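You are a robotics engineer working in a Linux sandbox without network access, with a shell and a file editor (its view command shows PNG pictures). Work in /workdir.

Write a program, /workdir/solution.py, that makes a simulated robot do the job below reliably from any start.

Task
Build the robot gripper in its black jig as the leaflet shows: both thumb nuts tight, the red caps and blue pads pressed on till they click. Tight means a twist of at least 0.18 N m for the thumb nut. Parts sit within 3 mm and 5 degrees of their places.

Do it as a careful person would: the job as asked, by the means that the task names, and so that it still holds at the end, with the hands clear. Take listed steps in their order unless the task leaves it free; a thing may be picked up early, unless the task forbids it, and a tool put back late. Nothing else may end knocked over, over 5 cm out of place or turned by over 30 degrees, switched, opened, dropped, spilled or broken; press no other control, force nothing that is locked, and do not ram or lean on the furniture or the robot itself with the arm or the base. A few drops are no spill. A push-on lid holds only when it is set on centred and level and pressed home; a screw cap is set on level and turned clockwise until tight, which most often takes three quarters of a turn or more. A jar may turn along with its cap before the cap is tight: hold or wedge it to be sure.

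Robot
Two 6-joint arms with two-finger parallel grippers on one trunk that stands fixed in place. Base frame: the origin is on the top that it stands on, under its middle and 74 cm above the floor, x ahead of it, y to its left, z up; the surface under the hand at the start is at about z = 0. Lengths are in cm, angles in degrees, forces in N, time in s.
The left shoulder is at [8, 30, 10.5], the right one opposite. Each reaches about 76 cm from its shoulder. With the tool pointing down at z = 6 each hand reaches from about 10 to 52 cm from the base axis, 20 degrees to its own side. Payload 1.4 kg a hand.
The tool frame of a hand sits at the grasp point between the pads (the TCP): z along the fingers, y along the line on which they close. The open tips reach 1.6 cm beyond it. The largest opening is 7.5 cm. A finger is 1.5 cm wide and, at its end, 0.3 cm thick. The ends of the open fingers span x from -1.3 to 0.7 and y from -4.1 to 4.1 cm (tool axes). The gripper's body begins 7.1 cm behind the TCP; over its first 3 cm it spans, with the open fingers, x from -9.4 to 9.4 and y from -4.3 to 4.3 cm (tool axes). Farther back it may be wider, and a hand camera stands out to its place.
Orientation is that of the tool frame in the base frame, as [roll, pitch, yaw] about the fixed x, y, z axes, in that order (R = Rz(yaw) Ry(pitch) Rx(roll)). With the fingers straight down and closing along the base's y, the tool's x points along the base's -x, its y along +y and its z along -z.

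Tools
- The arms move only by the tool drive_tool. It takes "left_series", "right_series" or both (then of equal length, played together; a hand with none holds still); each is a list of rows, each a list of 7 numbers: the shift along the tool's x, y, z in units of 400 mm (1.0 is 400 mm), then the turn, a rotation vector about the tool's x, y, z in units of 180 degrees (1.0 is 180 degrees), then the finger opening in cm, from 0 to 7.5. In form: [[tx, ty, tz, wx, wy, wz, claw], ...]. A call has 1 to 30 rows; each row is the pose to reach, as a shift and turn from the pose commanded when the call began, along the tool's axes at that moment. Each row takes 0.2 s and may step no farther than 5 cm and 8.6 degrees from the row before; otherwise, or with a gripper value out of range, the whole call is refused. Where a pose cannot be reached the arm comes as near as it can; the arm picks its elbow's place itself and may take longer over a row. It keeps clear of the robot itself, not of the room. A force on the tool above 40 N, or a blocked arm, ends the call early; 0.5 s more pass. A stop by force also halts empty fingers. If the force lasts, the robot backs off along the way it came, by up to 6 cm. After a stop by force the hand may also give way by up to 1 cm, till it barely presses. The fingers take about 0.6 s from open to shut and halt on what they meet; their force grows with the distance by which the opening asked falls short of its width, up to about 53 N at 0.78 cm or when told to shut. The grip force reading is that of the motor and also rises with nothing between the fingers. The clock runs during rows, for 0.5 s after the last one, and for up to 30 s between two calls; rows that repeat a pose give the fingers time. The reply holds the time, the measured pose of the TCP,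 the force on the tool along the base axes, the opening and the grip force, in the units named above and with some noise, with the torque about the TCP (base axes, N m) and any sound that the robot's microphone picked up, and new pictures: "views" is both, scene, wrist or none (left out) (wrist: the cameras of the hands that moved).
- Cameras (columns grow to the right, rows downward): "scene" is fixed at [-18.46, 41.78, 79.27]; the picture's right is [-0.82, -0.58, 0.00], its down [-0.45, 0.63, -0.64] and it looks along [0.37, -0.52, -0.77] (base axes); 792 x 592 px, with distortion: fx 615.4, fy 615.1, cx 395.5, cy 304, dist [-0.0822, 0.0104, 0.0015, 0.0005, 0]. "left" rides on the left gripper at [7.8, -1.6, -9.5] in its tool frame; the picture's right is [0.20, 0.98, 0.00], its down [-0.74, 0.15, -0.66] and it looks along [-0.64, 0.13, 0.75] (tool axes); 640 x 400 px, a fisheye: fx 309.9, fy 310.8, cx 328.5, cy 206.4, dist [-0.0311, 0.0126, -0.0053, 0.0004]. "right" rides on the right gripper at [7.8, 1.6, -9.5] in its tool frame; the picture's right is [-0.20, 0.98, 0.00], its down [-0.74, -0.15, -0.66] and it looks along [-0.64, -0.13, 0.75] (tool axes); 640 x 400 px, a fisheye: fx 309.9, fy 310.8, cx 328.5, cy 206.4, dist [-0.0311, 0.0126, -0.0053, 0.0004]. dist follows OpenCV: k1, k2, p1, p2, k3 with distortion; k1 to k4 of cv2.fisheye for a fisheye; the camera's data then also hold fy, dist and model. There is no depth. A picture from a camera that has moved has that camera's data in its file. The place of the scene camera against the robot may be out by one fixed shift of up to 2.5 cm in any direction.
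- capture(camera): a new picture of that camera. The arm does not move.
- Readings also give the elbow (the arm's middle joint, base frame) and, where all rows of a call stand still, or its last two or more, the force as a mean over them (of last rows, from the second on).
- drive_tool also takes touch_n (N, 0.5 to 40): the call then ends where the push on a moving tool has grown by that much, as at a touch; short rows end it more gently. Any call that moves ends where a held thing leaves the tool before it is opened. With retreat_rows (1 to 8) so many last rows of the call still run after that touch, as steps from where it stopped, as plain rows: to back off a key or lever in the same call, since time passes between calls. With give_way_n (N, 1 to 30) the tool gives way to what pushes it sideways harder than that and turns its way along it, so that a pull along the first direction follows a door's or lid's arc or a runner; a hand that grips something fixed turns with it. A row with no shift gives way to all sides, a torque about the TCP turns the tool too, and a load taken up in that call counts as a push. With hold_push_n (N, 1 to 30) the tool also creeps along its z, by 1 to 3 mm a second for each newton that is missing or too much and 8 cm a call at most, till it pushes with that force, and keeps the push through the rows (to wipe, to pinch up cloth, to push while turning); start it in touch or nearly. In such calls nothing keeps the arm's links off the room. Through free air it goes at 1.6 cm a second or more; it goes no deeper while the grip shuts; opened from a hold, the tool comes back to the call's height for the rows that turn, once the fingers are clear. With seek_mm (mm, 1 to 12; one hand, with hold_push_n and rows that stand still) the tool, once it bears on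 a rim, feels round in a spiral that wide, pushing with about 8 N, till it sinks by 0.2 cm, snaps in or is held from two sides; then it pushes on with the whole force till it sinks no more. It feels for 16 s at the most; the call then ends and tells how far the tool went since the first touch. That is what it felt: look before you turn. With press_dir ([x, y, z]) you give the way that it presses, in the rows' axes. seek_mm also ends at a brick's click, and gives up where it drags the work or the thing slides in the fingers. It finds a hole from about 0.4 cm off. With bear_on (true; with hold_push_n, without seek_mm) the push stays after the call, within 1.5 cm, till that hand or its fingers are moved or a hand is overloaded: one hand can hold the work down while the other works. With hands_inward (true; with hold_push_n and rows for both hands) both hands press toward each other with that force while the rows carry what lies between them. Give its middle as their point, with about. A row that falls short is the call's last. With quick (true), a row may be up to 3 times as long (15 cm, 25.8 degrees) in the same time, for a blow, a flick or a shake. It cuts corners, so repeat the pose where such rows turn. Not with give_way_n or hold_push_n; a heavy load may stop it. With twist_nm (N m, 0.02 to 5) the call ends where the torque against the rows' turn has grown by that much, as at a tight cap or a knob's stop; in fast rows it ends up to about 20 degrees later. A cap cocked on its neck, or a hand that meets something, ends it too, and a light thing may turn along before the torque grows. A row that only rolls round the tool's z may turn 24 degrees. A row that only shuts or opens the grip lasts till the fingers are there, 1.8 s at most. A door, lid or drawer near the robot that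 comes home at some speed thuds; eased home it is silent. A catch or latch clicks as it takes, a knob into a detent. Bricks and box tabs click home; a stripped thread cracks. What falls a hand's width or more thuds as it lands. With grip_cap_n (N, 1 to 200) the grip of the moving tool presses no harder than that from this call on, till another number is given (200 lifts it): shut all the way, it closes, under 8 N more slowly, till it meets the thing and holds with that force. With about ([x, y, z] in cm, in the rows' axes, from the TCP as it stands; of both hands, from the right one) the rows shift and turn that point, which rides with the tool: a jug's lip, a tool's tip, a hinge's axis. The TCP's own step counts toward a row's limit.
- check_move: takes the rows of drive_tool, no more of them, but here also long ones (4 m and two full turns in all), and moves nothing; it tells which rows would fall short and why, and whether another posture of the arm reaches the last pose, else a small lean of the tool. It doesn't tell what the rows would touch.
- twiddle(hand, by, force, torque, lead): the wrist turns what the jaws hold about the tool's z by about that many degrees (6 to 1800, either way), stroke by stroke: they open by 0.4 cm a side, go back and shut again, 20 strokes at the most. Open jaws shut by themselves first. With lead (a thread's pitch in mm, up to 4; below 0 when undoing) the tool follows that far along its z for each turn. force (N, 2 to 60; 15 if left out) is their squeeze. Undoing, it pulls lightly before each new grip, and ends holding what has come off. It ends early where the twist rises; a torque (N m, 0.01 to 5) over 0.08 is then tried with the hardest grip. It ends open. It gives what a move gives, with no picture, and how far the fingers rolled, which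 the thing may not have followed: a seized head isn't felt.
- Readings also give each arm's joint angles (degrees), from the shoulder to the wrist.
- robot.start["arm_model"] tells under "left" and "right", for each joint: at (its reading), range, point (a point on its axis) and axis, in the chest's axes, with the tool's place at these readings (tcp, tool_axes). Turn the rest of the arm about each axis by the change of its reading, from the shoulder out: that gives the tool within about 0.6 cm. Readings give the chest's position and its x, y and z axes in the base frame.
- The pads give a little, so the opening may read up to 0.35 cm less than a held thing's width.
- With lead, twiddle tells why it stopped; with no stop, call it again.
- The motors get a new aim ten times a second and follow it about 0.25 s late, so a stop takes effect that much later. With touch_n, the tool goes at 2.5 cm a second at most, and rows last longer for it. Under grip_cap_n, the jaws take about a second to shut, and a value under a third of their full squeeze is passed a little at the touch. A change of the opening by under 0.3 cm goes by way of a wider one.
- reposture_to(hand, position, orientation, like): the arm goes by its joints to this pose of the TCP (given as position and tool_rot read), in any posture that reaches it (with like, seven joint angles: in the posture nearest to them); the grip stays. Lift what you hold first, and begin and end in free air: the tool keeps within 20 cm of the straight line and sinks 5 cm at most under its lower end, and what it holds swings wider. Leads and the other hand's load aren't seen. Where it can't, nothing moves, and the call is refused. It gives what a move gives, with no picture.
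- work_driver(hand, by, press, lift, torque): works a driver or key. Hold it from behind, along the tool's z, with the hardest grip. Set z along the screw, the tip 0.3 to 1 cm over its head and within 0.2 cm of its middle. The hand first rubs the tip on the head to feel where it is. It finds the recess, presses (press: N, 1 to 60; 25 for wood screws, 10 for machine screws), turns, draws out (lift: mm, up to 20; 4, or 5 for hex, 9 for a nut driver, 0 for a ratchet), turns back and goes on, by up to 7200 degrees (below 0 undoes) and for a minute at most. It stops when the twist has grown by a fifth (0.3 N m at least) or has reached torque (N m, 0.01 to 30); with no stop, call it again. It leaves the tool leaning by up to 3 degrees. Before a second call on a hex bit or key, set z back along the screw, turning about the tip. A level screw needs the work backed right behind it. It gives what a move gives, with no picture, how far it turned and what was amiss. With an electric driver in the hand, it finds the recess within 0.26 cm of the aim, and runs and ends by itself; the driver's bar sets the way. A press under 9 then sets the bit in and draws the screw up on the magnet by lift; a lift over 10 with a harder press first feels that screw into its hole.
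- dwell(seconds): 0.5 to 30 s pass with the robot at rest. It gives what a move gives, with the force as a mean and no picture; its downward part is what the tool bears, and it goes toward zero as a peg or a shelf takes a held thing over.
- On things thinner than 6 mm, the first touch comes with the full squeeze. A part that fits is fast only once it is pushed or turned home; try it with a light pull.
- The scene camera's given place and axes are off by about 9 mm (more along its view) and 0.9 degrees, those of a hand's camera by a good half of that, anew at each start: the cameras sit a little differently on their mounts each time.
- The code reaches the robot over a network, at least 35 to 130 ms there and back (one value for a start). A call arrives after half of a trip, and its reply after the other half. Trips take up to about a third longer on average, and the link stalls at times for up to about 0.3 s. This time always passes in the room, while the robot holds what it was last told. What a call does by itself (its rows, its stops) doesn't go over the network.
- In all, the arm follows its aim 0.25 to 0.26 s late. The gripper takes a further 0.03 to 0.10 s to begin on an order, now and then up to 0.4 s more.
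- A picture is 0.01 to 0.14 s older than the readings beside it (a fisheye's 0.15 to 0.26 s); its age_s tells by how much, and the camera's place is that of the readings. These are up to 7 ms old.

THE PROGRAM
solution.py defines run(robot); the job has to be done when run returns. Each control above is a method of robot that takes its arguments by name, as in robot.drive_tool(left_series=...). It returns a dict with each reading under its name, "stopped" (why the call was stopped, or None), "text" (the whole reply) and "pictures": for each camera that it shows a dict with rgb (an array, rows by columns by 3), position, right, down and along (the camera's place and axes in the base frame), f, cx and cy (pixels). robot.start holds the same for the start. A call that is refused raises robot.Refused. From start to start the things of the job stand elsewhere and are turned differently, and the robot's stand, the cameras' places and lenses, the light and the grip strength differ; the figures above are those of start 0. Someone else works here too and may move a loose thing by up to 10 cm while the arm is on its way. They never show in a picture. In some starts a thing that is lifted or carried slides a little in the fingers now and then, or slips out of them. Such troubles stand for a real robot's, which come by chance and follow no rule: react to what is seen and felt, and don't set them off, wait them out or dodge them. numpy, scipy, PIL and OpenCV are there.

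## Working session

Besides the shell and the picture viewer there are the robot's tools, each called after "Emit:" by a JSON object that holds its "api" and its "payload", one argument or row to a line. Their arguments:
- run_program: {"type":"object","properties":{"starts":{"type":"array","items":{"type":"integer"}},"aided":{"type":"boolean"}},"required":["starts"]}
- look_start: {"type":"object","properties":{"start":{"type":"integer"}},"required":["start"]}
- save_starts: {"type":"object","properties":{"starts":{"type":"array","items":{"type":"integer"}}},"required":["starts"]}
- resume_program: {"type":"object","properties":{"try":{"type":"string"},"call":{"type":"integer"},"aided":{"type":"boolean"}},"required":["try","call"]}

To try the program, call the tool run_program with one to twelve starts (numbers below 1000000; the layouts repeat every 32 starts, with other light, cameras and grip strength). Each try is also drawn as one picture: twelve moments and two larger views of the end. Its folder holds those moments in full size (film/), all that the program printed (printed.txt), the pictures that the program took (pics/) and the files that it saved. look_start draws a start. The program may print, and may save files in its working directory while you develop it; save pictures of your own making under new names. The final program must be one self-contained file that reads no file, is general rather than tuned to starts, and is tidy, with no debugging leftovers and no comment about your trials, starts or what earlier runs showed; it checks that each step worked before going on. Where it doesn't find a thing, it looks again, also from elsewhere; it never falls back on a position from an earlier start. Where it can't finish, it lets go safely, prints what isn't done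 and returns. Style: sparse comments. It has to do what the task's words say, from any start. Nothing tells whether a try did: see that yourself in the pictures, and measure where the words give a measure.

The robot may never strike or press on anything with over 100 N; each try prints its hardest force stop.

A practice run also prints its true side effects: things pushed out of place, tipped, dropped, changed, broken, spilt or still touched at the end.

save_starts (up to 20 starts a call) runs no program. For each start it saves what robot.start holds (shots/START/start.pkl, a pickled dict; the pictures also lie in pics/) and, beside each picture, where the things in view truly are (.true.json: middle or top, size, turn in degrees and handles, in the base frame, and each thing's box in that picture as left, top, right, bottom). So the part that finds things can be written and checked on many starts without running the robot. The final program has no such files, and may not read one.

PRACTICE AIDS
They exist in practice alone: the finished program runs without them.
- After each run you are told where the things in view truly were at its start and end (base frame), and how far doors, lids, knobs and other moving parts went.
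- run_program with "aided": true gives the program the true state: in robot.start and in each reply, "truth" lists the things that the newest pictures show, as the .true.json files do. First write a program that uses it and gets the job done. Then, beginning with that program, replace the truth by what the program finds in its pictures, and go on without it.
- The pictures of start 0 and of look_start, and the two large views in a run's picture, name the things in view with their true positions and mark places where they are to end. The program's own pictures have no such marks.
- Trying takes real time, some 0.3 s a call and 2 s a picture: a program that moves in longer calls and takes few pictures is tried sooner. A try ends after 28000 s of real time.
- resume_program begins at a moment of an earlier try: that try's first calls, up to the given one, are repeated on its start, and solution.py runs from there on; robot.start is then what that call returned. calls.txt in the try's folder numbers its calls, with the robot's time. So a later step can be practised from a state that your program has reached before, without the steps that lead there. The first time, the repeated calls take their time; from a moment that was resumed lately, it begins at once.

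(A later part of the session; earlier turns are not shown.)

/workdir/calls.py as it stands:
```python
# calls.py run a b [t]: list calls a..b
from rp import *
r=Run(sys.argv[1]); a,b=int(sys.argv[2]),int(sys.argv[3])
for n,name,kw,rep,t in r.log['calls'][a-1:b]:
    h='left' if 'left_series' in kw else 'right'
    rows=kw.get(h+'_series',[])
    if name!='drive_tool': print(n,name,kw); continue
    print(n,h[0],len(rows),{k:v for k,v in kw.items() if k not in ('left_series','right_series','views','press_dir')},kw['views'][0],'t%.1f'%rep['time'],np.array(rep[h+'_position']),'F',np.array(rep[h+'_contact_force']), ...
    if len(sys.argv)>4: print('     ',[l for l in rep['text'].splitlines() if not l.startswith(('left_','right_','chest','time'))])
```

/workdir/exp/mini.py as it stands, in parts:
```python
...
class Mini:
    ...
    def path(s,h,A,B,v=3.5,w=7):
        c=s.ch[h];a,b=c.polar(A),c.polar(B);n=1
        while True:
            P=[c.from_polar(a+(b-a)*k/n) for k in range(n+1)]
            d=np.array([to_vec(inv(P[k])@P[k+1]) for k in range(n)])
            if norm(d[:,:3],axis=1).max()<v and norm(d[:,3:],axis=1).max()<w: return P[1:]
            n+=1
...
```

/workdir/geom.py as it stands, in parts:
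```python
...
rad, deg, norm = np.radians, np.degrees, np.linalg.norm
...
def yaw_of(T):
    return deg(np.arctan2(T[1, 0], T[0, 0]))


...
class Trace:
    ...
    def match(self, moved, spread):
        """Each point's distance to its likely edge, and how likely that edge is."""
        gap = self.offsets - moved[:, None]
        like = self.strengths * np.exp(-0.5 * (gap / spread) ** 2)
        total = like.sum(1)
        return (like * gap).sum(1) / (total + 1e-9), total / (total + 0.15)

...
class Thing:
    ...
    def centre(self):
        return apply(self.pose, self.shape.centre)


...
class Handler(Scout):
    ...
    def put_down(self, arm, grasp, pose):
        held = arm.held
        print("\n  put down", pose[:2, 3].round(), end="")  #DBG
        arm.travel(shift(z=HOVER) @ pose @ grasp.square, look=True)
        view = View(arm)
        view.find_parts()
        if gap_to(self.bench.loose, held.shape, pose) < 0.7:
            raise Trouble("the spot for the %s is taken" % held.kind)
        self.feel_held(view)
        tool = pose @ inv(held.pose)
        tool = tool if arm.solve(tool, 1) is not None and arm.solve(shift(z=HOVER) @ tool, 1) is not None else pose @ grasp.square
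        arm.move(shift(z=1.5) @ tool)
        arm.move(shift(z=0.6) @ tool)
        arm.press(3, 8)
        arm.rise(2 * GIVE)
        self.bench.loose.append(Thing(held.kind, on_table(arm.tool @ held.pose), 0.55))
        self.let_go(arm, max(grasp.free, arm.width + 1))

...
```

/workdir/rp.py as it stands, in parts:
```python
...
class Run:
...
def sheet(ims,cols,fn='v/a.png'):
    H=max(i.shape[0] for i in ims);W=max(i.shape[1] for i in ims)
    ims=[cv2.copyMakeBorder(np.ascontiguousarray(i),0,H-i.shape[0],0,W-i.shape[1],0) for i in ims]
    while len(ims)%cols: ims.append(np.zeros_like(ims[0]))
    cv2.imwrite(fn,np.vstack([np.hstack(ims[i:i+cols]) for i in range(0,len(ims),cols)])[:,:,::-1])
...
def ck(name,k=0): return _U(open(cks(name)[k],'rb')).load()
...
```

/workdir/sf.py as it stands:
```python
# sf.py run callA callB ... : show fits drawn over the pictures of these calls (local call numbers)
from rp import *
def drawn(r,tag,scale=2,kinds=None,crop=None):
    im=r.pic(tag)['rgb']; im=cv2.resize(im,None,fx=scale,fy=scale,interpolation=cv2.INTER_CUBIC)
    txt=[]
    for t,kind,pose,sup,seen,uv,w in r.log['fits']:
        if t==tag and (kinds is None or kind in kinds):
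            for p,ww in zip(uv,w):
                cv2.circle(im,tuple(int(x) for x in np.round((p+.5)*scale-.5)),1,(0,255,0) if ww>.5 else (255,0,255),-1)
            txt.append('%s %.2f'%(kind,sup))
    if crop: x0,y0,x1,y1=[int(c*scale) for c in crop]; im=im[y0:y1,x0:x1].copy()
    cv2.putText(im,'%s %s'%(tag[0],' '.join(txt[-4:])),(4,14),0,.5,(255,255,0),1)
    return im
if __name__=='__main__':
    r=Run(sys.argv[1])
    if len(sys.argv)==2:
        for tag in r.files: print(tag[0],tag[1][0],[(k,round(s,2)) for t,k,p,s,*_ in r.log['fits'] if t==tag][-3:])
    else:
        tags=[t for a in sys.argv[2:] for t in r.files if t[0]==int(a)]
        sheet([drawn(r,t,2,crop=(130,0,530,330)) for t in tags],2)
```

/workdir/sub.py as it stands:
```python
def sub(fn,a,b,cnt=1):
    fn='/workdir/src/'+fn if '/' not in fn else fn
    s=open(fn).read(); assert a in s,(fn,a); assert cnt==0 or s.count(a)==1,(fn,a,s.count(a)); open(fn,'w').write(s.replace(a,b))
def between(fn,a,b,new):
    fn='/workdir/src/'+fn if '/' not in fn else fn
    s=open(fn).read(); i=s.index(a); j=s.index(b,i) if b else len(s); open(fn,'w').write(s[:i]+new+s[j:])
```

Emit:
{"api": "run_program", "payload": {
  "starts": [1,4,6,8,12,13],
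  "aided": true
}}

```text
start 1: the program ran to its end; ended at 1281 s after 659 calls; force stops 0; side effects: none; picture: runs/017_start1/film.png
truly, at the start (base frame, cm): gripper palm middle [25.7, -5.0, 2.1], turned -87.0 degrees; left gripper finger middle [45.4, -1.2, 1.7], turned -137.0 degrees; right gripper finger middle [8.4, -12.9, 1.7], turned -128.0 degrees; pivot pin middle [34.4, -39.5, 2.1], turned -78.0 degrees; finger link middle [17.5, -13.2, 0.5], turned -4.0 degrees; pivot pin middle [35.1, -43.0, 2.1], turned -78.0 degrees; finger link middle [47.4, -13.7, 0.5], turned -127.0 degrees; pivot pin middle [35.9, -46.5, 2.1], turned -78.0 degrees; finger link middle [44.2, -42.1, 0.5], turned 127.0 degrees; pivot pin middle [36.7, -50.0, 2.1], turned -78.0 degrees; finger link middle [18.9, -38.1, 0.5], turned -146.0 degrees; palm cover middle [18.0, 13.7, 0.4], turned 100.0 degrees; thumb nut middle [34.2, -7.1, 0.8], turned -11.0 degrees; finger pad middle [44.7, -50.2, 1.0], turned -164.0 degrees; pin cap middle [25.4, -49.3, 0.7], turned -177.0 degrees; pin cap middle [29.7, -57.7, 0.7], turned 114.0 degrees
truly, at the end (base frame, cm): gripper palm middle [27.2, -24.0, 2.9], turned -91.0 degrees; left gripper finger middle [37.7, -18.7, 2.5], turned -90.0 degrees; right gripper finger middle [37.7, -29.3, 2.5], turned -89.0 degrees; finger link middle [32.0, -26.7, 2.7], turned -110.0 degrees; finger link middle [30.8, -18.2, 2.7], turned 110.0 degrees; finger link middle [32.0, -21.3, 2.7], turned 110.0 degrees; finger link middle [30.8, -29.8, 2.7], turned -109.0 degrees; palm cover middle [27.7, -24.0, 3.6], turned -91.0 degrees; thumb nut middle [26.2, -26.9, 4.7], turned 32.0 degrees; finger pad middle [40.9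, -27.7, 2.4], turned -90.0 degrees; pin cap middle [34.9, -27.7, 3.9], turned -117.0 degrees; pin cap middle [35.0, -20.3, 3.9], turned -172.0 degrees; thumb nut middle [26.2, -21.1, 4.7], turned 27.0 degrees; finger pad middle [40.9, -20.3, 2.4], turned 90.0 degrees; pin cap middle [33.8, -17.2, 3.9], turned -155.0 degrees; pin cap middle [33.7, -30.8, 3.9], turned -40.0 degrees
DONE mem 173 calls 659 cpu 71 real 1499 sim 1280.6

start 4: the program ran to its end; ended at 1413 s after 796 calls; force stops 0; side effects: none; picture: runs/017_start4/film.png
truly, at the start (base frame, cm): gripper palm middle [16.9, 19.1, 2.1], turned 105.0 degrees; left gripper finger middle [55.7, 33.4, 1.7], turned 131.0 degrees; right gripper finger middle [39.3, 14.9, 1.7], turned 81.0 degrees; pivot pin middle [29.1, -15.2, 2.1], turned -87.0 degrees; finger link middle [36.1, -45.0, 0.5], turned -157.0 degrees; pivot pin middle [29.3, -18.8, 2.1], turned -87.0 degrees; finger link middle [20.0, 3.8, 0.5], turned -6.0 degrees; pivot pin middle [29.5, -22.4, 2.1], turned -87.0 degrees; finger link middle [9.2, -10.1, 0.5], turned -86.0 degrees; pivot pin middle [29.7, -26.0, 2.1], turned -87.0 degrees; finger link middle [48.5, -21.3, 0.5], turned -165.0 degrees; palm cover middle [24.4, 36.4, 0.4], turned 92.0 degrees; thumb nut middle [24.3, 22.5, 0.8], turned 22.0 degrees; finger pad middle [40.8, -17.6, 1.0], turned -99.0 degrees; pin cap middle [45.8, -3.2, 0.7], turned 63.0 degrees; pin cap middle [39.7, -31.3, 0.7], turned 41.0 degrees
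truly, at the end (base frame, cm): gripper palm middle [27.2, -4.0, 2.9], turned -91.0 degrees; left gripper finger middle [37.7, 1.3, 2.5], turned -90.0 degrees; right gripper finger middle [37.7, -9.3, 2.5], turned -90.0 degrees; pivot pin middle [28.0, 0.7, 2.8], turned -60.0 degrees; finger link middle [30.8, -9.8, 2.7], turned -109.0 degrees; finger link middle [32.1, -1.3, 2.7], turned 110.0 degrees; pivot pin middle [29.1, -2.4, 2.8], turned -60.0 degrees; finger link middle [32.0, -6.7, 2.7], turned -110.0 degrees; pivot pin middle [29.1, -5.6, 2.8], turned -91.0 degrees; finger link middle [30.9, 1.7, 2.7], turned -70.0 degrees; palm cover middle [27.7, -4.0, 3.6], turned -90.0 degrees; thumb nut middle [26.2, -1.1, 4.7], turned 24.0 degrees; finger pad middle [40.9, -7.8, 2.4], turned -90.0 degrees; pin cap middle [33.8, 2.8, 3.9], turned 94.0 degrees; pin cap middle [35.0, -7.7, 3.9], turned 70.0 degrees; thumb nut middle [26.2, -6.9, 4.7], turned 107.0 degrees
DONE mem 182 calls 796 cpu 79 real 1576 sim 1413.1

start 6: the program ran to its end; ended at 1305 s after 696 calls; force stops 0; side effects: none; picture: runs/017_start6/film.png
truly, at the start (base frame, cm): gripper palm middle [22.7, 8.6, 2.1], turned -96.0 degrees; left gripper finger middle [46.3, 3.9, 1.7], turned -162.0 degrees; right gripper finger middle [47.4, 28.7, 1.7], turned -175.0 degrees; pivot pin middle [41.8, -26.5, 2.1], turned -111.0 degrees; finger link middle [50.9, -34.0, 0.5], turned -111.0 degrees; pivot pin middle [40.5, -29.9, 2.1], turned -111.0 degrees; finger link middle [32.8, -41.9, 0.5], turned 171.0 degrees; pivot pin middle [39.2, -33.3, 2.1], turned -111.0 degrees; finger link middle [26.0, -25.8, 0.5], turned 75.0 degrees; pivot pin middle [37.9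, -36.6, 2.1], turned -111.0 degrees; finger link middle [51.7, -41.7, 0.5], turned 90.0 degrees; palm cover middle [34.4, 17.8, 0.4], turned 159.0 degrees; thumb nut middle [10.5, 14.8, 0.8], turned -115.0 degrees; finger pad middle [19.5, -39.7, 1.0], turned 161.0 degrees; pin cap middle [49.3, -7.0, 0.7], turned 170.0 degrees; pin cap middle [43.1, -19.4, 0.7], turned 89.0 degrees
truly, at the end (base frame, cm): gripper palm middle [27.2, -9.0, 2.9], turned -91.0 degrees; left gripper finger middle [37.7, -3.8, 2.5], turned -91.0 degrees; right gripper finger middle [37.7, -14.3, 2.5], turned -90.0 degrees; pivot pin middle [28.0, -4.3, 2.8], turned -78.0 degrees; finger link middle [30.9, -3.2, 2.7], turned -70.0 degrees; pivot pin middle [27.9, -13.7, 2.8], turned -77.0 degrees; finger link middle [32.0, -11.7, 2.7], turned -109.0 degrees; pivot pin middle [29.1, -7.4, 2.8], turned -46.0 degrees; finger link middle [32.0, -6.3, 2.7], turned 110.0 degrees; pivot pin middle [29.1, -10.6, 2.8], turned -45.0 degrees; finger link middle [30.8, -14.8, 2.7], turned 71.0 degrees; palm cover middle [27.6, -9.1, 3.6], turned -91.0 degrees; thumb nut middle [26.2, -11.9, 4.7], turned 173.0 degrees; finger pad middle [40.9, -12.7, 2.4], turned -90.0 degrees; pin cap middle [33.8, -2.1, 3.9], turned -176.0 degrees; pin cap middle [34.9, -5.3, 3.9], turned -46.0 degrees
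DONE mem 176 calls 696 cpu 70 real 1492 sim 1305.0

start 8: the program ran to its end; ended at 1338 s after 730 calls; force stops 0; side effects: none; picture: runs/017_start8/film.png
truly, at the start (base frame, cm): gripper palm middle [23.6, -15.0, 2.1], turned 7.0 degrees; left gripper finger middle [13.1, -40.2, 1.7], turned 0.0 degrees; right gripper finger middle [44.6, -23.5, 1.7], turned 174.0 degrees; pivot pin middle [37.5, -49.9, 2.1], turned -92.0 degrees; finger link middle [37.0, -14.8, 0.5], turned -151.0 degrees; pivot pin middle [37.4, -53.5, 2.1], turned -92.0 degrees; finger link middle [14.9, -55.4, 0.5], turned -11.0 degrees; pivot pin middle [37.3, -57.1, 2.1], turned -92.0 degrees; finger link middle [20.1, -67.3, 0.5], turned -52.0 degrees; pivot pin middle [37.2, -60.7, 2.1], turned -92.0 degrees; finger link middle [27.6, -56.3, 0.5], turned -59.0 degrees; palm cover middle [12.3, -0.7, 0.4], turned -35.0 degrees; thumb nut middle [46.6, -10.6, 0.8], turned -30.0 degrees; finger pad middle [43.6, -45.8, 1.0], turned -112.0 degrees; pin cap middle [35.9, -66.2, 0.7], turned 68.0 degrees; pin cap middle [52.4, -67.2, 0.7], turned -44.0 degrees
truly, at the end (base frame, cm): gripper palm middle [27.2, -34.0, 2.9], turned -90.0 degrees; left gripper finger middle [37.7, -28.7, 2.5], turned -90.0 degrees; right gripper finger middle [37.7, -39.3, 2.5], turned -90.0 degrees; pivot pin middle [29.1, -35.6, 2.8], turned -102.0 degrees; finger link middle [32.0, -31.4, 2.7], turned 110.0 degrees; pivot pin middle [29.1, -32.4, 2.8], turned -104.0 degrees; finger link middle [32.0, -36.7, 2.7], turned 70.0 degrees; pivot pin middle [27.9, -38.7, 2.8], turned -168.0 degrees; finger link middle [30.8, -28.2, 2.7], turned 110.0 degrees; pivot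 pin middle [28.0, -29.3, 2.8], turned 90.0 degrees; finger link middle [30.8, -39.8, 2.7], turned 70.0 degrees; palm cover middle [27.6, -34.0, 3.6], turned -90.0 degrees; thumb nut middle [26.2, -31.1, 4.7], turned 164.0 degrees; finger pad middle [40.9, -30.3, 2.4], turned -90.0 degrees; pin cap middle [35.0, -37.7, 3.9], turned 84.0 degrees; pin cap middle [33.8, -40.8, 3.9], turned -14.0 degrees
DONE mem 175 calls 730 cpu 65 real 1550 sim 1337.6

start 12: the program ran to its end; ended at 1378 s after 705 calls; force stops 0; side effects: none; picture: runs/017_start12/film.png
truly, at the start (base frame, cm): gripper palm middle [21.3, 9.2, 2.1], turned 171.0 degrees; left gripper finger middle [40.2, 28.8, 1.7], turned 84.0 degrees; right gripper finger middle [39.7, 16.5, 1.7], turned 173.0 degrees; pivot pin middle [37.4, -18.5, 2.1], turned -79.0 degrees; finger link middle [15.2, -8.8, 0.5], turned 94.0 degrees; pivot pin middle [38.0, -22.0, 2.1], turned -79.0 degrees; finger link middle [18.8, -42.2, 0.5], turned -99.0 degrees; pivot pin middle [38.7, -25.6, 2.1], turned -79.0 degrees; finger link middle [47.1, -17.4, 0.5], turned 85.0 degrees; pivot pin middle [39.4, -29.1, 2.1], turned -79.0 degrees; finger link middle [17.6, -26.4, 0.5], turned 14.0 degrees; palm cover middle [23.1, 32.2, 0.4], turned -159.0 degrees; thumb nut middle [57.2, 23.9, 0.8], turned 150.0 degrees; finger pad middle [33.0, -38.2, 1.0], turned -92.0 degrees; pin cap middle [33.3, 8.7, 0.7], turned -152.0 degrees; pin cap middle [45.7, -29.2, 0.7], turned 18.0 degrees
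truly, at the end (base frame, cm): gripper palm middle [27.2, -4.0, 2.9], turned -91.0 degrees; left gripper finger middle [37.7, 1.3, 2.5], turned -90.0 degrees; right gripper finger middle [37.7, -9.3, 2.5], turned -90.0 degrees; pivot pin middle [27.9, 0.7, 2.8], turned -48.0 degrees; finger link middle [32.0, -6.7, 2.7], turned 70.0 degrees; pivot pin middle [29.1, -5.6, 2.8], turned 101.0 degrees; finger link middle [32.0, -1.3, 2.7], turned -70.0 degrees; pivot pin middle [29.1, -2.4, 2.8], turned -8.0 degrees; finger link middle [30.8, 1.8, 2.7], turned 110.0 degrees; pivot pin middle [27.9, -8.7, 2.8], turned 125.0 degrees; finger link middle [30.8, -9.8, 2.7], turned -110.0 degrees; palm cover middle [27.7, -4.0, 3.6], turned -90.0 degrees; thumb nut middle [26.2, -1.1, 4.7], turned 51.0 degrees; finger pad middle [40.9, -7.7, 2.4], turned -90.0 degrees; pin cap middle [33.8, -10.8, 3.9], turned 179.0 degrees; pin cap middle [35.0, -7.7, 3.9], turned 63.0 degrees
DONE mem 214 calls 705 cpu 80 real 1541 sim 1377.9

start 13: the program ran to its end; ended at 1219 s after 581 calls; force stops 0; side effects: none; picture: runs/017_start13/film.png
truly, at the start (base frame, cm): gripper palm middle [18.4, 1.5, 2.1], turned -168.0 degrees; left gripper finger middle [22.4, 12.9, 1.7], turned -80.0 degrees; right gripper finger middle [36.5, 5.0, 1.7], turned 149.0 degrees; pivot pin middle [38.7, -28.3, 2.1], turned -99.0 degrees; finger link middle [20.3, -18.6, 0.5], turned 21.0 degrees; pivot pin middle [38.1, -31.9, 2.1], turned -99.0 degrees; finger link middle [29.2, -42.3, 0.5], turned 161.0 degrees; pivot pin middle [37.5, -35.4, 2.1], turned -99.0 degrees; finger link middle [44.2, -43.5, 0.5], turned -15.0 degrees; pivot pin middle [37.0, -39.0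, 2.1], turned -99.0 degrees; finger link middle [49.3, -16.1, 0.5], turned 14.0 degrees; palm cover middle [54.1, 16.4, 0.4], turned 34.0 degrees; thumb nut middle [36.8, 30.2, 0.8], turned 117.0 degrees; finger pad middle [44.0, -25.0, 1.0], turned 82.0 degrees; pin cap middle [44.8, -13.4, 0.7], turned -168.0 degrees; pin cap middle [24.5, -47.7, 0.7], turned 1.0 degrees
truly, at the end (base frame, cm): gripper palm middle [27.2, -14.0, 2.9], turned -91.0 degrees; left gripper finger middle [37.7, -8.7, 2.5], turned -90.0 degrees; right gripper finger middle [37.7, -19.3, 2.5], turned -90.0 degrees; pivot pin middle [28.0, -9.3, 2.8], turned -41.0 degrees; finger link middle [30.8, -19.8, 2.7], turned -109.0 degrees; finger link middle [32.0, -16.7, 2.7], turned -109.0 degrees; pivot pin middle [29.1, -12.4, 2.8], turned -31.0 degrees; finger link middle [32.0, -11.3, 2.7], turned -69.0 degrees; pivot pin middle [29.1, -15.7, 2.8], turned -32.0 degrees; finger link middle [30.9, -8.3, 2.7], turned -69.0 degrees; palm cover middle [27.6, -14.1, 3.6], turned -91.0 degrees; thumb nut middle [26.2, -11.1, 4.7], turned 54.0 degrees; finger pad middle [44.0, -25.0, 1.0], turned 82.0 degrees; pin cap middle [44.8, -13.4, 0.7], turned -168.0 degrees; pin cap middle [24.5, -47.7, 0.7], turned 1.0 degrees; thumb nut middle [26.2, -16.9, 4.7], turned -88.0 degrees
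GAVE UP ('pad', 0) a fingertip landed on something mem 178 calls 581 cpu 63 real 1421 sim 1218.9
```

```bash
cd /workdir
cp -r src src_bak2; cat > summ.py <<'EOF'
# summ.py RUNPREFIX : compact view of the eventful lines
import sys,glob,re
for d in sorted(glob.glob('/workdir/runs/%s*'%sys.argv[1])):
    try: L=open(d+'/dbg.txt').read().splitlines()
    except OSError: continue
    print('==',d.split('/')[-1],L[-1][:100])
    for l in L:
        pushes=re.findall(r' \d+/\d\.\d',l); snap='snap' in l
        ev=any(k in l for k in ('TROUBLE','LOST','stop','NOJIG','put down')) or len(pushes)>(2 if snap else 1) or l.count('held')>1 or l.count('check')>1
        if ev:
            l=re.sub(r' creep \[[^\]]*\]','c',l); l=re.sub(r' (jig|touch|width|pin) -?[\d.]+','',l); l=re.sub(r'\s+',' ',l).replace('[ ','[').replace(' ]',']')
            print(' ',l[:int(sys.argv[2]) if len(sys.argv)>2 else 330])
EOF
python summ.py 017
```

```text
== 017_start1 RESULT DONE
   [LOST [-22.02 10.53 0.] 5.80816862811264 0.0] TROUBLE the left finger slipped out of the hand
   [stop stopped in row 3 (right hand): the held thing left the tool; the commanded pose is now the measured one]
   [LOST [-22.14 11.87 0.] 7.668591834532765 0.0] TROUBLE the left finger slipped out of the hand
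  link right p0 r0 s0 w1.6 [-11. -16.] seen 0.70 0.78 held 0.74 0.79 [0.16 0.15 -1.84]cc 4/0.0 [0.03 -0.09 0.26] 3/0.5 [0.02 -0.12 0.14] check 0.83 0.83 92 [0.07 -0.08 -0.06] @221
   [stop stopped in row 21 (right hand): the torque grew by the amount asked; the commanded pose is now the measured on] 2255 nip [0.13 0.32 0.32 0.27 0.29 0.38 0.41] 2460 twist 0.38 height -0.04 0.75 0.46 @406
   [stop stopped in row 22 (right hand): the torque grew by the amount asked; the commanded pose is now the measured on] 2255 nip [0.15 0.25 0.51 0.38] 2460 twist 0.38 height -0.09 0.76 0.47 @504
== 017_start12 RESULT DONE
   put down [-39. 1.] held 0.72 0.73 [0.01 0.04 0.44]
   put down [-36. -6.] held 0.75 0.75 [0.04 -0.04 -0.24]
   [stop stopped in row 18 (right hand): the held thing left the tool; the commanded pose is now the measured one] 2460 nip [0.13 0.44 0.29 0.34 0.35] 2665 
   [stop out of reach] twist 0.34 height 0.02 0.76 0.76 @425
   [stop stopped in row 28 (left hand): the torque grew by the amount asked; the commanded pose is now the measured one] 2255 nip [0.14 0.35 0.33 0.31 0.4 0.51] 2460 twist 0.40 height -0.02 0.78 0.41 @531
  cap right p8 r0 s0 w1.5 [4. 12.] TROUBLE the cap is not where it was
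  cap right p15 r0 s0 w1.5 [4. 12.] TROUBLE the cap is not where it was
  cap right p15 r0 s0 w1.5 [4. 12.] TROUBLE the cap is not where it was
  cap right p8 r0 s0 w1.5 [4. 12.] TROUBLE the cap is not where it was
  cap right p22 r0 s0 w1.5 [4. 12.] TROUBLE the cap is not where it was
== 017_start13 RESULT GAVE UP ('pad', 0) a fingertip landed on something
  right finger left p0 r0 s0 w1.6 [-19. 3.] TROUBLE the right finger is not where it was
   put down [-18. -13.] held 0.74 0.75 [-0.02 -0.08 0.1]
   [stop stopped in row 22 (right hand): the torque grew by the amount asked; the commanded pose is now the measured on] 2665 nip [0.21 0.25 0.32 0.37 0.42] 2870 twist 0.37 height -0.11 0.77 0.37 @427
   [stop stopped in row 4 (right hand): the torque grew by the amount asked; the commanded pose is now the measured one] 2460 nip [0.16 0.22 0.33 0.35 0.35] 2665 twist 0.35 height -0.02 0.77 0.47 @525
  pad right p-8 r0 s0 w1.5 [11. 11.] seen 0.75 0.84 TROUBLE a fingertip landed on something
  pad right p15 r0 s0 w1.5 [11. 11.] seen 0.76 0.84 TROUBLE the pad lies otherwise than was thought
  pad right p-8 r0 s0 w1.5 [11. 11.] seen 0.75 0.84 TROUBLE a fingertip landed on something
  pad right p15 r0 s0 w1.5 [11. 11.] seen 0.76 0.84 TROUBLE the pad lies otherwise than was thought
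  pad right p-8 r0 s0 w1.5 [11. 11.] seen 0.76 0.84 TROUBLE a fingertip landed on something
  pad right p-8 r0 s0 w1.5 [11. 11.] seen 0.75 0.84 TROUBLE a fingertip landed on something
  pad right p-8 r0 s0 w1.5 [11. 11.] seen 0.76 0.84 TROUBLE a fingertip landed on something
  pad right p15 r0 s0 w1.5 [11. 11.] seen 0.75 0.84 TROUBLE the pad lies otherwise than was thought
  pad right p-8 r0 s0 w1.5 [11. 11.] seen 0.76 0.84 TROUBLE a fingertip landed on something
== 017_start4 RESULT DONE
   put down [-12. -24.] held 0.73 0.73 [0.02 0.02 -0.38]
   put down [-33. 11.] held 0.69 0.69 [-0.07 -0.05 2.96]
   put down [-19. 3.] held 0.65 0.67 [0.02 0.04 0.18]
  right finger left p15 r0 s0 w1.6 [-21. 6.] seen 0.61 0.69 held 0.72 0.72 [-0.08 -0.08 -0.34]ccc 4/0.0 [0.12 0.16 0.8] 3/0.5 [0.43 0.37 0.71] 12/0.0 [0.45 0.39 0.66] 4/0.8 [0.48 0.47 0.67] held 0.72 0.72 [0.01 -0.01 0.82]ccc 4/0.0 [0.04 -0.06 0.06] check 0.72 0.73 254 [-0.01 -0.03 0.02] @191
   put down [33. 9.] held 0.75 0.75 [-0.01 -0.01 -0.11]
  link right p8 r0 s0 w1.6 [33. 9.] seen 0.70 0.79 held 0.75 0.75 [0.05 -0.05 -0.23]ccc 4/0.0 [-0.04 -0.01 0.26] 3/0.5 [-0.03 0.03 0.18] check 0.82 0.83 70 [-0. 0.06 -0.39] @421
   [stop stopped in row 23 (left hand): the torque grew by the amount asked; the commanded pose is now the measured one] 2255 nip [0.15 0.21 0.41 0.33 0.4 0.33 0.43 0.46] 2460 twist 0.43 height -0.08 0.78 0.43 @549
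   [stop stopped in row 21 (left hand): the torque grew by the amount asked; the commanded pose is now the measured one] 2255 nip [0.19 0.41 0.34] 2460 twist 0.34 height -0.06 0.77 0.46 @643
== 017_start6 RESULT DONE
   put down [-15. -15.] held 0.69 0.72 [-0.12 -0.09 -0.]
  link right p22 r0 s0 w1.6 [25. 18.] seen 0.73 0.82 held 0.79 0.79 [0.08 -0.01 -0.26]c 4/0.0 [0.02 -0.03 1.81] 3/0.5 [0.05 -0.04 0.] check 0.82 0.82 69 [-0.01 0.03 0.13] @293
   put down [-24. -3.] held 0.74 0.74 [-0.01 -0.04 -0.3]
   [stop stopped in row 25 (right hand): the torque grew by the amount asked; the commanded pose is now the measured on] 2255 nip [0.17 0.27 0.24 0.27 0.27 0.18 0.37 0.4] 2460 twist 0.37 height -0.12 0.76 0.38 @424
   [stop stopped in row 25 (right hand): the torque grew by the amount asked; the commanded pose is now the measured on] 2255 nip [0.18 0.21 0.39 0.43] 2460 twist 0.39 height -0.05 0.76 0.44 @517
== 017_start8 RESULT DONE
   put down [-22. -15.] held 0.69 0.69 [-0.03 -0.05 0.46]
   [stop stopped in row 22 (right hand): the torque grew by the amount asked; the commanded pose is now the measured on] 2255 nip [0.26 0.32 0.25 0.29 0.38 0.35] 2460 twist 0.35 height -0.13 0.78 0.48 @432
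   [stop stopped in row 8 (right hand): the torque grew by the amount asked; the commanded pose is now the measured one] 2460 nip [0.14 0.27 0.41 0.36] 2665 twist 0.36 height -0.06 0.75 0.44 @533
  cap right p30 r0 s0 w1.5 [33. 19.] seen 0.74 0.83 held 0.77 0.84 [0.15 0.07 -6.72] held 0.84 0.84 [0.02 -0. -0.04]c 4/0.0 [0.09 0.03 0.6] 12/0.0 [0.06 -0.06 -0.08] 6/0.5 [0.02 -0.06 -0.12] heard: snap check 0.78 0.78 28 [-0.01 -0.03 -0.08] @679
   put down [27. -6.] held 0.76 0.76 [-0.12 -0.1 -0.41]
```

View /workdir/runs/017_start1/film.png

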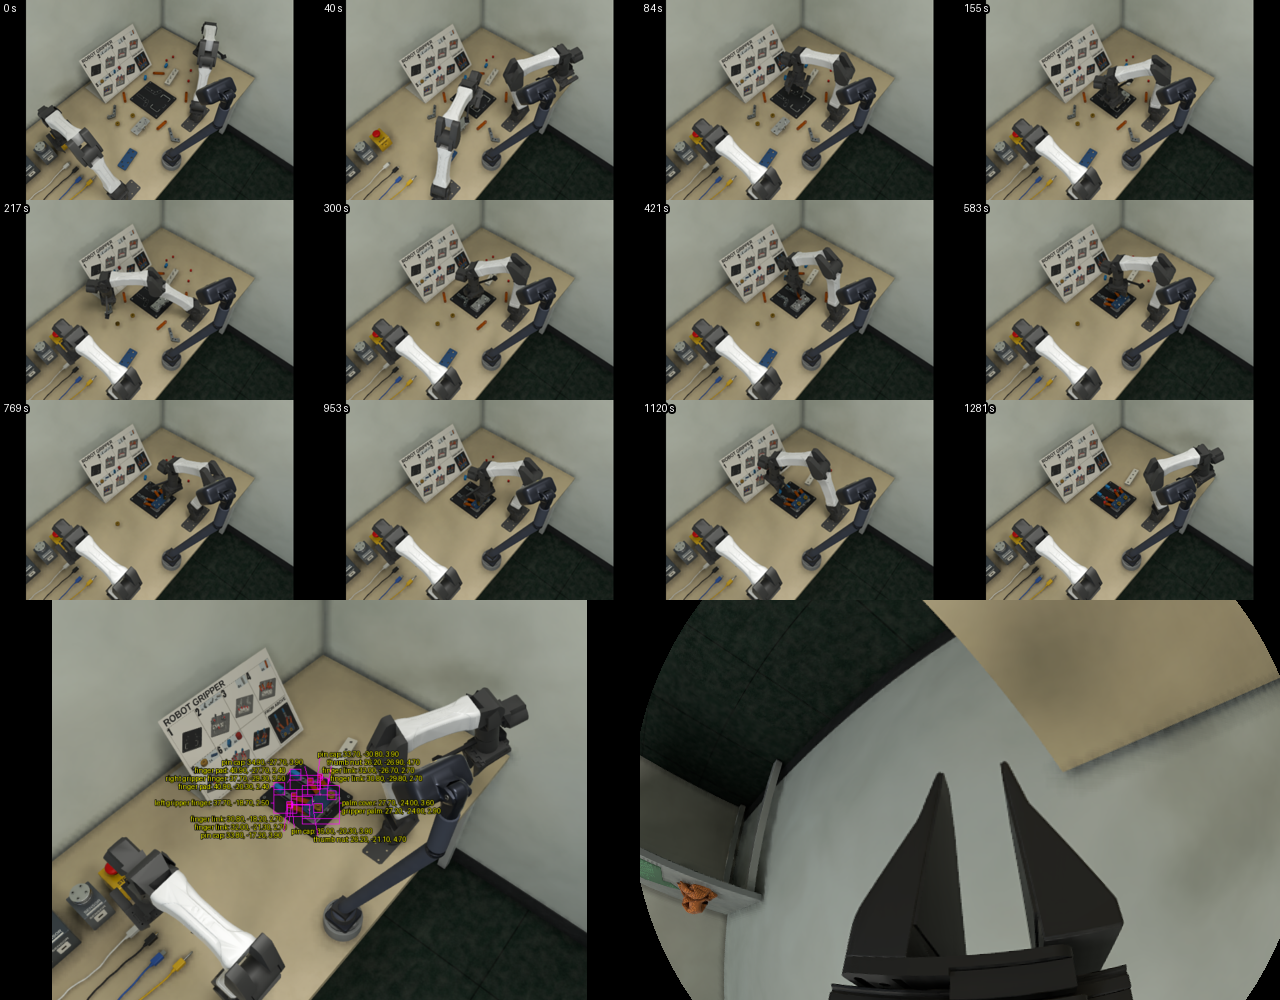

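```bash
cd /workdir && grep -l crack runs/017*/dbg.txt; sed -n 3,8p runs/017_start1/dbg.txt | cut -c1-260; grep -n "^pad" runs/017_start13/dbg.txt | cut -c1-150 | head -3; grep -n -A3 "^tighten" runs/017_start12/dbg.txt | cut -c1-300 | head -5; python - <<'EOF'
from rp import *
for st in (1,4,6,8,12,13):
    r=Run('017_start%d'%st); out=[]
    for n,name,kw,rep,t in r.log['calls']:
        if 'twist_nm' in kw:
            h='left' if 'left_series' in kw else 'right'
            out.append('%.2f%s'%(rep[h+'_torque'][2],'*' if rep['stopped'] else ''))
    print(st,' '.join(out))
EOF
python sf.py 017_start13 | grep -n "pad" | tail -9 | head -3;  python sf.py 017_start12 | grep "cap" | tail -16
```

```text
left finger right p8 r0 s0 w1.6 [-23.  12.] seen 0.67 0.75 touch -0.09 width 1.54
   [LOST [-22.02  10.53   0.  ] 5.80816862811264 0.0 ] TROUBLE the left finger slipped out of the hand
left finger right p15 r0 s0 w1.6 [-22.  14.] seen 0.67 0.75 touch -0.08 width 1.54
   [stop stopped in row 3 (right hand): the held thing left the tool; the commanded pose is now the measured one]
   [LOST [-22.14  11.87   0.  ] 7.668591834532765 0.0 ] TROUBLE the left finger slipped out of the hand
left finger right p22 r0 s0 w1.6 [-23.  16.] seen 0.65 0.73 touch -0.05 width 1.54 held 0.73 0.73 [-0.09 -0.29 -0.15] jig 0.83 creep [-0.01 -0.06  0.07] 4/0.0 [-0.04 -0.01  0.03]  jig 0.83 check 0.74 0.74 239 [-0.04 -0.02  0.12]  @105
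23:pad right p-8 r0 s0 w1.5 [11. 11.] seen 0.75 0.84 touch 0.62 TROUBLE a fingertip landed on something
24:pad right p15 r0 s0 w1.5 [11. 11.] seen 0.76 0.84 TROUBLE the pad lies otherwise than was thought
25:pad right p-8 r0 s0 w1.5 [11. 11.] seen 0.75 0.84 touch 0.61 TROUBLE a fingertip landed on something
19:tighten right 205.0 jig 0.82 205  410  615  820  1025  1230  1435  1640  1845  2050  2255 
20-   [stop stopped in row 18 (right hand): the held thing left the tool; the commanded pose is now the measured one] 2460  nip [0.13 0.44 0.29 0.34 0.35] 2665 
21-   [stop out of reach] jig 0.82 twist 0.34 height 0.02 0.76 0.76 @425
22-nut left p22 r0 s0 w2.5 [-28.  24.] seen 0.73 0.81 touch 0.03 width 2.40 held 0.78 0.80 [ 0.08 -0.06 -0.79] jig 0.83 creep [-0.02 -0.09  0.03] creep [0.01 0.03 0.18] 4/0.0 [-0.03 -0.01  0.09]  jig 0.83 check 0.79 0.81 49 [0.05 0.03 0.01]  @456
23:tighten left 205.0 jig 0.84 205  410  615  820  1025  1230  1435  1640  1845  2050 
1 0.08 0.05 0.07 0.08 0.04 0.08 0.08 0.08 0.06 0.07 -0.06* 0.02 0.07 0.07 0.08 0.01 0.05 0.00 0.05 0.07 0.06 -0.05*
4 0.03 0.03 0.07 0.06 0.09 0.06 0.06 0.06 0.04 0.09 0.04* 0.07 0.06 0.08 0.05 0.04 0.05 0.08 0.04 0.00 0.06 0.00*
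6 0.01 0.03 0.06 0.05 0.06 0.08 0.04 0.09 0.09 0.05 -0.01* 0.08 0.03 0.09 -0.02 0.00 -0.02 0.12 0.09 0.06 0.08 -0.05*
8 0.07 0.06 0.02 0.01 0.06 0.07 0.11 0.05 0.08 0.03 0.06* 0.04 0.03 0.08 0.09 0.06 0.04 0.05 0.04 0.07 0.07 0.06 -0.03*
12 0.03 0.09 0.07 -0.01 0.07 0.08 0.08 0.04 0.04 0.06 0.19 -0.02* 0.04 0.04 0.05 0.04 0.08 0.05 -0.01 0.05 0.05 0.04 0.00*
13 0.07 -0.01 0.08 0.11 0.06 0.03 0.05 0.03 0.08 0.01 0.12 0.23 -0.03* 0.06 0.04 0.05 0.02 0.07 0.07 0.04 0.08 0.04 0.03 0.21 -0.04*
78:526 r [('pad', 0.37), ('pad', 0.45), ('pad', 0.84)]
79:535 r [('pad', 0.48), ('pad', 0.42), ('pad', 0.84)]
80:536 r [('pad', 0.38), ('pad', 0.56), ('pad', 0.84)]
642 r [('cap', 0.84), ('cap', 0.84), ('cap', 0.84)]
657 r [('cap', 0.71), ('cap', 0.72), ('jig', 0.82)]
667 r [('cap', 0.6), ('cap', 0.62), ('cap', 0.39)]
668 r [('cap', 0.59), ('cap', 0.59), ('cap', 0.59)]
669 r [('rack', 0.79), ('cap', 0.8)]
670 r [('rack', 0.73), ('cap', 0.51), ('cap', 0.51)]
671 r [('rack', 0.78), ('rack', 0.78), ('cap', 0.84)]
672 r [('rack', 0.71), ('cap', 0.48), ('cap', 0.48)]
673 r [('rack', 0.76), ('rack', 0.76), ('cap', 0.75)]
674 r [('cap', 0.59), ('cap', 0.59), ('cap', 0.59)]
675 r [('rack', 0.76), ('rack', 0.76), ('cap', 0.83)]
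676 r [('rack', 0.71), ('cap', 0.39), ('cap', 0.44)]
678 r [('rack', 0.79), ('rack', 0.79), ('cap', 0.81)]
679 r [('cap', 0.61), ('cap', 0.61), ('cap', 0.61)]
694 r [('cap', 0.85), ('cap', 0.85), ('jig', 0.84)]
704 r [('cap', 0.76), ('cap', 0.76), ('cap', 0.39)]
```

```bash
cd /workdir && python - <<'EOF'
from sf import *
a=Run('017_start13'); b=Run('017_start12')
sheet([drawn(a,(526,'right'),1.5,crop=(130,0,530,300),kinds=()),drawn(b,(668,'right'),1.5,crop=(130,0,530,300),kinds=()),drawn(b,(670,'right'),1.5,crop=(130,0,530,300),kinds=()),drawn(b,(425,'right') if (425,'right') in b.files else (425,'left'),1.5,crop=(130,0,530,300),kinds=())],2)
s=ck('017_start13',-1)
for t in s.bench.loose: print(t.kind,t.centre.round(1),yaw_of(t.pose).round(),round(t.quality,2))
EOF
python calls.py 017_start13 526 535; python calls.py 017_start12 405 425 | cut -c1-200
```

```text
cap [ 25.3 -18.6   0.6] -0.0 0.73
cap [33.8 -8.6  0.6] 0.0 0.69
pad [11.  10.8  1. ] -8.0 0.75
pad [ 16.1 -11.2   1. ] 30.0 0.74
rack [19.6  4.5  0.8] 172.0 0.63
cap [26.4 28.2  0.6] 0.0 0.7
cap [-0.7 11.6  0.6] -0.0 0.75
526 r 19 {} w t1143.5 [ 44.56 -25.06   6.16] F [-2.  -0.2 -0.4] w 2.78 3.2s 
527 r 2 {} n t1144.9 [ 44.24 -25.11   4.18] F [-6.4 -0.5 -0.6] w 2.78 0.7s 
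528 r 1 {} n t1145.7 [ 44.4  -25.01   4.12] F [-2.2 -1.2 -0.5] w 2.78 0.5s 
529 r 2 {} n t1146.8 [ 44.22 -25.06   2.18] F [ 7.1 -0.3  4.9] w 2.78 0.4s 
530 r 1 {} n t1147.6 [ 44.21 -24.9    2.13] F [ 7.  -0.4  7.9] w 2.78 0.4s 
531 r 5 {'hold_push_n': 3} n t1149.2 [ 44.19 -24.95   2.16] F [ 5.2 -0.4  4.1] w 2.78 0.7s 
532 r 2 {} n t1150.2 [ 44.18 -24.95   2.16] F [5.2 0.1 4. ] w 2.78 1.0s 
533 r 1 {} n t1151.0 [ 44.08 -24.91   2.28] F [ 3.2 -0.3  0.8] w 2.78 0.5s 
534 r 4 {} n t1152.5 [ 44.65 -24.92   5.84] F [5.4 0.7 0.6] w 2.78 0.7s 
535 r 8 {} w t1154.9 [ 42.86 -24.49   6.58] F [ 0.4 -0.1  0.6] w 2.78 1.9s 
405 r 1 {} n t812.0 [26.2  -6.59  6.37] F [ 1.5 -0.1 -0.2] w 3.33 0.3s 
406 r 2 {'grip_cap_n': 20} n t813.8 [26.23 -6.58  6.36] F [-0.5 -0.3 -0.9] w 2.46 3.5s 
407 r 30 {'twist_nm': 0.2} n t823.4 [25.98 -6.65  6.25] F [-1.1 -2.6 -0.3] w 2.46 21.9s 
408 r 2 {} n t824.6 [26.01 -6.65  6.31] F [ 0.5  0.3 -0.4] w 3.36 1.6s 
409 r 30 {} n t831.2 [26.23 -6.71  6.38] F [0.8 2.3 0.2] w 3.36 2.5s 
410 r 1 {} n t832.0 [26.26 -6.65  6.4 ] F [0.1 0.6 0.1] w 3.36 0.4s 
411 r 2 {'grip_cap_n': 20} n t833.7 [26.25 -6.6   6.36] F [-0.7  0.8 -0.2] w 2.43 2.7s 
412 r 30 {'twist_nm': 0.2} n t840.1 [27.82 -6.13  6.44] F [-2.9 -3.5 -1.6] w 0.63 15.9s stopped in row 18 (right hand): the held thing left the tool; the commanded pose is now the measured one
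413 r 2 {} n t841.4 [27.78 -6.04  6.43] F [ 0.5 -0.7  0.3] w 3.3 1.9s 
414 r 17 {} n t845.4 [26.   -6.75  6.39] F [ 0.9  1.7 -0.1] w 3.3 1.7s 
415 r 1 {} n t846.2 [26.14 -6.64  6.31] F [ 0.5 -0.9  0. ] w 3.3 0.3s 
416 r 2 {'grip_cap_n': 200} n t847.4 [26.2  -6.59  6.28] F [ 0.7  2.2 -0.2] w 2.4 1.9s 
417 r 1 {} n t848.3 [26.16 -6.58  6.29] F [-0.5 -1.1 -2.7] w 2.4 1.9s 
418 r 1 {} n t849.1 [26.28 -6.72  6.32] F [-2.  -7.  -4.8] w 2.4 1.8s 
419 r 1 {} n t849.9 [26.3  -6.66  6.32] F [ 0.2 -1.4 -2.9] w 2.4 1.8s 
420 r 1 {} n t850.8 [26.3  -6.7   6.32] F [-1.6 -4.7 -5.9] w 2.37 1.8s 
421 r 1 {} n t851.6 [26.29 -6.71  6.34] F [-0.5 -1.2 -3.7] w 2.37 2.0s 
422 r 2 {} n t853.0 [26.34 -6.59  6.29] F [ 0.8  0.3 -0.6] w 3.27 2.6s 
423 r 3 {} n t854.3 [26.37 -6.71  7.  ] F [-0.7 -1.7 -1. ] w 3.27 0.5s 
424 r 2 {'grip_cap_n': 200} n t855.3 [26.38 -6.69  7.01] F [-0.8 -1.1 -0.5] w 3.27 0.4s 
425 r 5 {} w t857.0 [26.33 -6.63  9.17] F [-0.4 -0.9 -1.3] w 3.27 1.3s 
```

View /workdir/v/a.png

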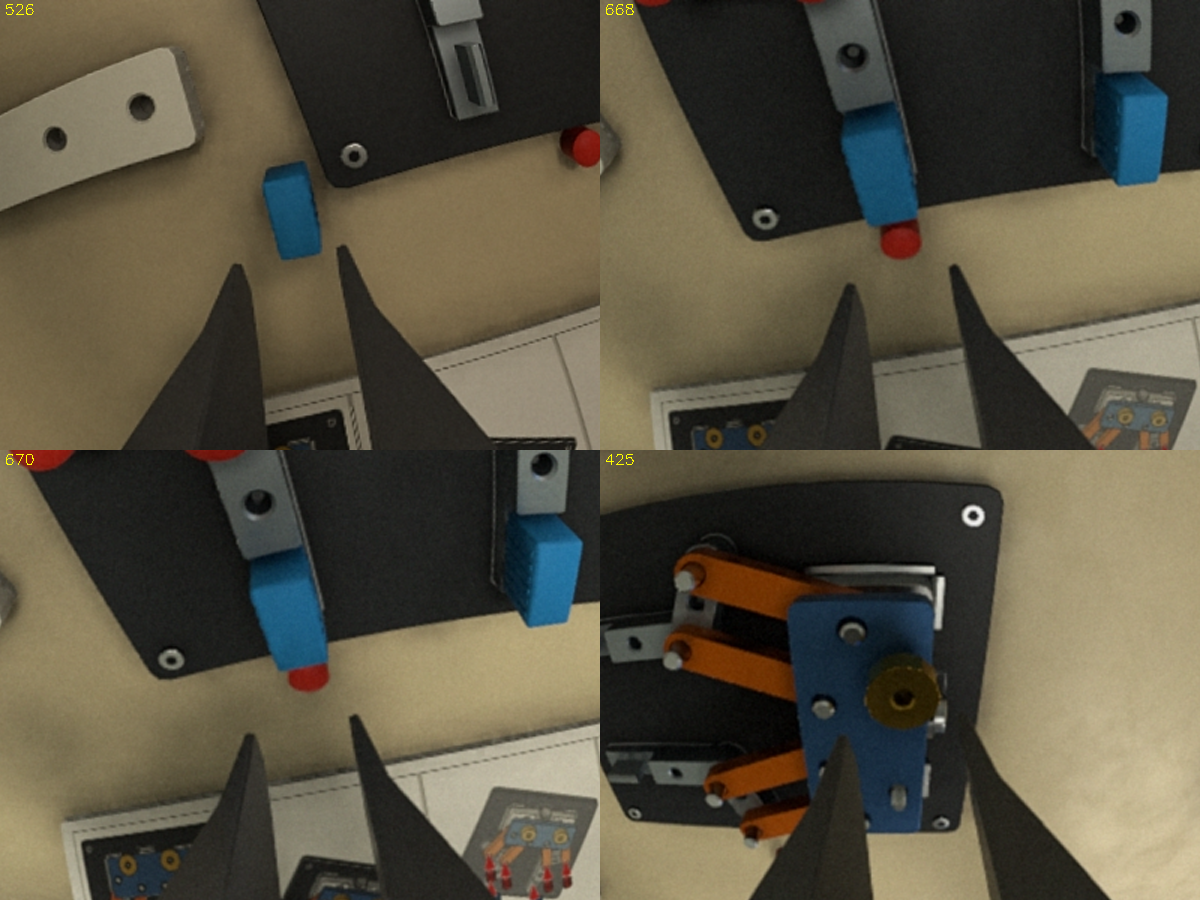

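```bash
cd /workdir && python calls.py 017_start12 423 423 t | cut -c1-700; cat > t_tr.py <<'EOF'
# in-hand truth tilt at every picture taken while holding
from rp import *
NAME={'gripper palm':'palm','left gripper finger':'left finger','right gripper finger':'right finger','pivot pin':'pin','finger link':'link','palm cover':'cover','finger pad':'pad','pin cap':'cap','thumb nut':'nut'}
for d in sorted(glob.glob('runs/%s*'%sys.argv[1])):
    if not os.path.exists(d+'/log.pkl'): continue
    r=Run(d); out=[]
    for tag,state,w,x,held in r.log['views']:
        if held:
            rep=r.calls[tag[0]][3]; p=np.array(rep[tag[1]+'_position'])
            T=[t for t in (rep.get('truth') or []) if NAME.get(t['name'])==held[0]]
            if T:
                t=min(T,key=lambda t:norm(np.array(t['centre'])-p))
                out.append('%s%d'%(held[0][:2],t['tilt']))
    print(d[-8:],' '.join(out))
EOF
python t_tr.py 017; python - <<'EOF'
import glob,re,numpy as np
from collections import defaultdict
H=defaultdict(list);C=defaultdict(list);P=defaultdict(list)
for f in glob.glob('/workdir/runs/017*/dbg.txt'):
    for l in open(f):
        k=re.match(r'(\w+( finger)?) (left|right) p',l)
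        if not k: continue
        k=k.group(1).split()[-1]
        for m in re.finditer(r'held ([\d.]+) ([\d.]+) \[([^\]]*)\]',l): H[k].append([float(m[1]),float(m[2]),*map(float,m[3].split())])
        for m in re.finditer(r'check ([\d.]+) ([\d.]+) \d+ \[([^\]]*)\]',l): C[k].append([float(m[1]),float(m[2])-float(m[1]),*map(float,m[3].split())])
        m=re.findall(r'\d+/\d\.\d \[([^\]]*)\]',l)
        if m: P[k].append(list(map(float,m[-1].split())))
np.set_printoptions(precision=2,suppress=True,linewidth=200)
for k in H:
    h,c,p=np.array(H[k]),np.array(C[k]),np.array(P[k])
    print(k,len(h),'held sup',h[:,0].min(),'gain',(h[:,1]-h[:,0]).max().round(2),'mean',h[:,2:].mean(0),'sd',h[:,2:].std(0),'| check min',c[:,0].min(),'gain',c[:,1].max().round(2),'max',abs(c[:,2:]).max(0),'| z',p[:,2].min(),p[:,2].mean().round(2),p[:,2].max())
EOF
```

```text
423 r 3 {} n t854.3 [26.37 -6.71  7.  ] F [-0.7 -1.7 -1. ] w 3.27 0.5s 
      ["right joints allow a turn about the tool's z of: [180.0, -60.0]"]
7_start1 pa0 le1 ri0 pi0 pi0 pi0 pi0 li4 li0 li0 li1 co1 nu0 nu0 pa1 pa0 ca1 ca0 ca0 ca0
_start12 pa1 le1 le1 ri1 pi0 pi1 pi1 pi0 li1 li1 li0 li0 co0 co1 nu0 nu1 pa0 pa0 ca1 ca0 ca1 ca0
_start13 pa2 le1 ri1 ri0 pi1 pi1 pi1 pi0 li1 li0 li0 li1 co1 nu0 nu0
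7_start4 pa2 pa0 le5 le1 ri1 ri1 ri1 pi1 pi1 pi1 pi1 li1 li0 li0 li1 li0 co0 nu0 nu0 pa1 pa0 ca1 ca0 ca0 ca1
7_start6 pa1 le0 ri1 ri0 pi0 pi1 pi1 pi1 li1 li1 li1 li0 co0 co1 nu0 nu0 pa1 pa0 ca0 ca0 ca0 ca1
7_start8 pa1 le1 le1 ri1 pi0 pi0 pi0 pi0 li1 li1 li0 li0 co1 nu0 nu1 pa0 pa0 ca0 ca0 ca1 ca6 ca0 ca0
palm 6 held sup 0.65 gain 0.01 mean [ 0.05 -0.    0.2 ] sd [0.04 0.05 0.16] | check min 0.67 gain 0.01 max [0.04 0.03 0.37] | z -0.05 -0.02 0.01
finger 13 held sup 0.66 gain 0.01 mean [-0.01 -0.05  0.02] sd [0.04 0.08 0.29] | check min 0.71 gain 0.02 max [0.04 0.03 0.28] | z -0.02 0.01 0.06
pin 24 held sup 0.5 gain 0.1 mean [-0.03 -0.02  0.08] sd [0.04 0.02 0.14] | check min 0.59 gain 0.04 max [0.13 0.11 0.06] | z -0.24 -0.1 -0.02
link 24 held sup 0.67 gain 0.05 mean [ 0.04 -0.04 -0.45] sd [0.05 0.06 0.36] | check min 0.77 gain 0.04 max [0.08 0.08 0.83] | z -0.02 0.04 0.18
cover 6 held sup 0.78 gain 0.0 mean [-0.01 -0.04 -0.2 ] sd [0.05 0.03 0.2 ] | check min 0.76 gain 0.02 max [0.09 0.07 0.29] | z -0.11 -0.01 0.04
nut 12 held sup 0.73 gain 0.03 mean [ 0.03 -0.03 -0.45] sd [0.04 0.02 0.13] | check min 0.72 gain 0.02 max [0.07 0.04 0.08] | z -0.05 0.04 0.11
pad 10 held sup 0.79 gain 0.04 mean [ 0.04 -0.06 -0.15] sd [0.04 0.04 0.1 ] | check min 0.67 gain 0.07 max [0.07 0.04 0.76] | z -0.05 0.01 0.08
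cap 21 held sup 0.62 gain 0.07 mean [ 0.   -0.02 -0.31] sd [0.06 0.04 1.43] | check min 0.62 gain 0.01 max [0.04 0.07 0.09] | z -0.24 -0.09 0.18
```

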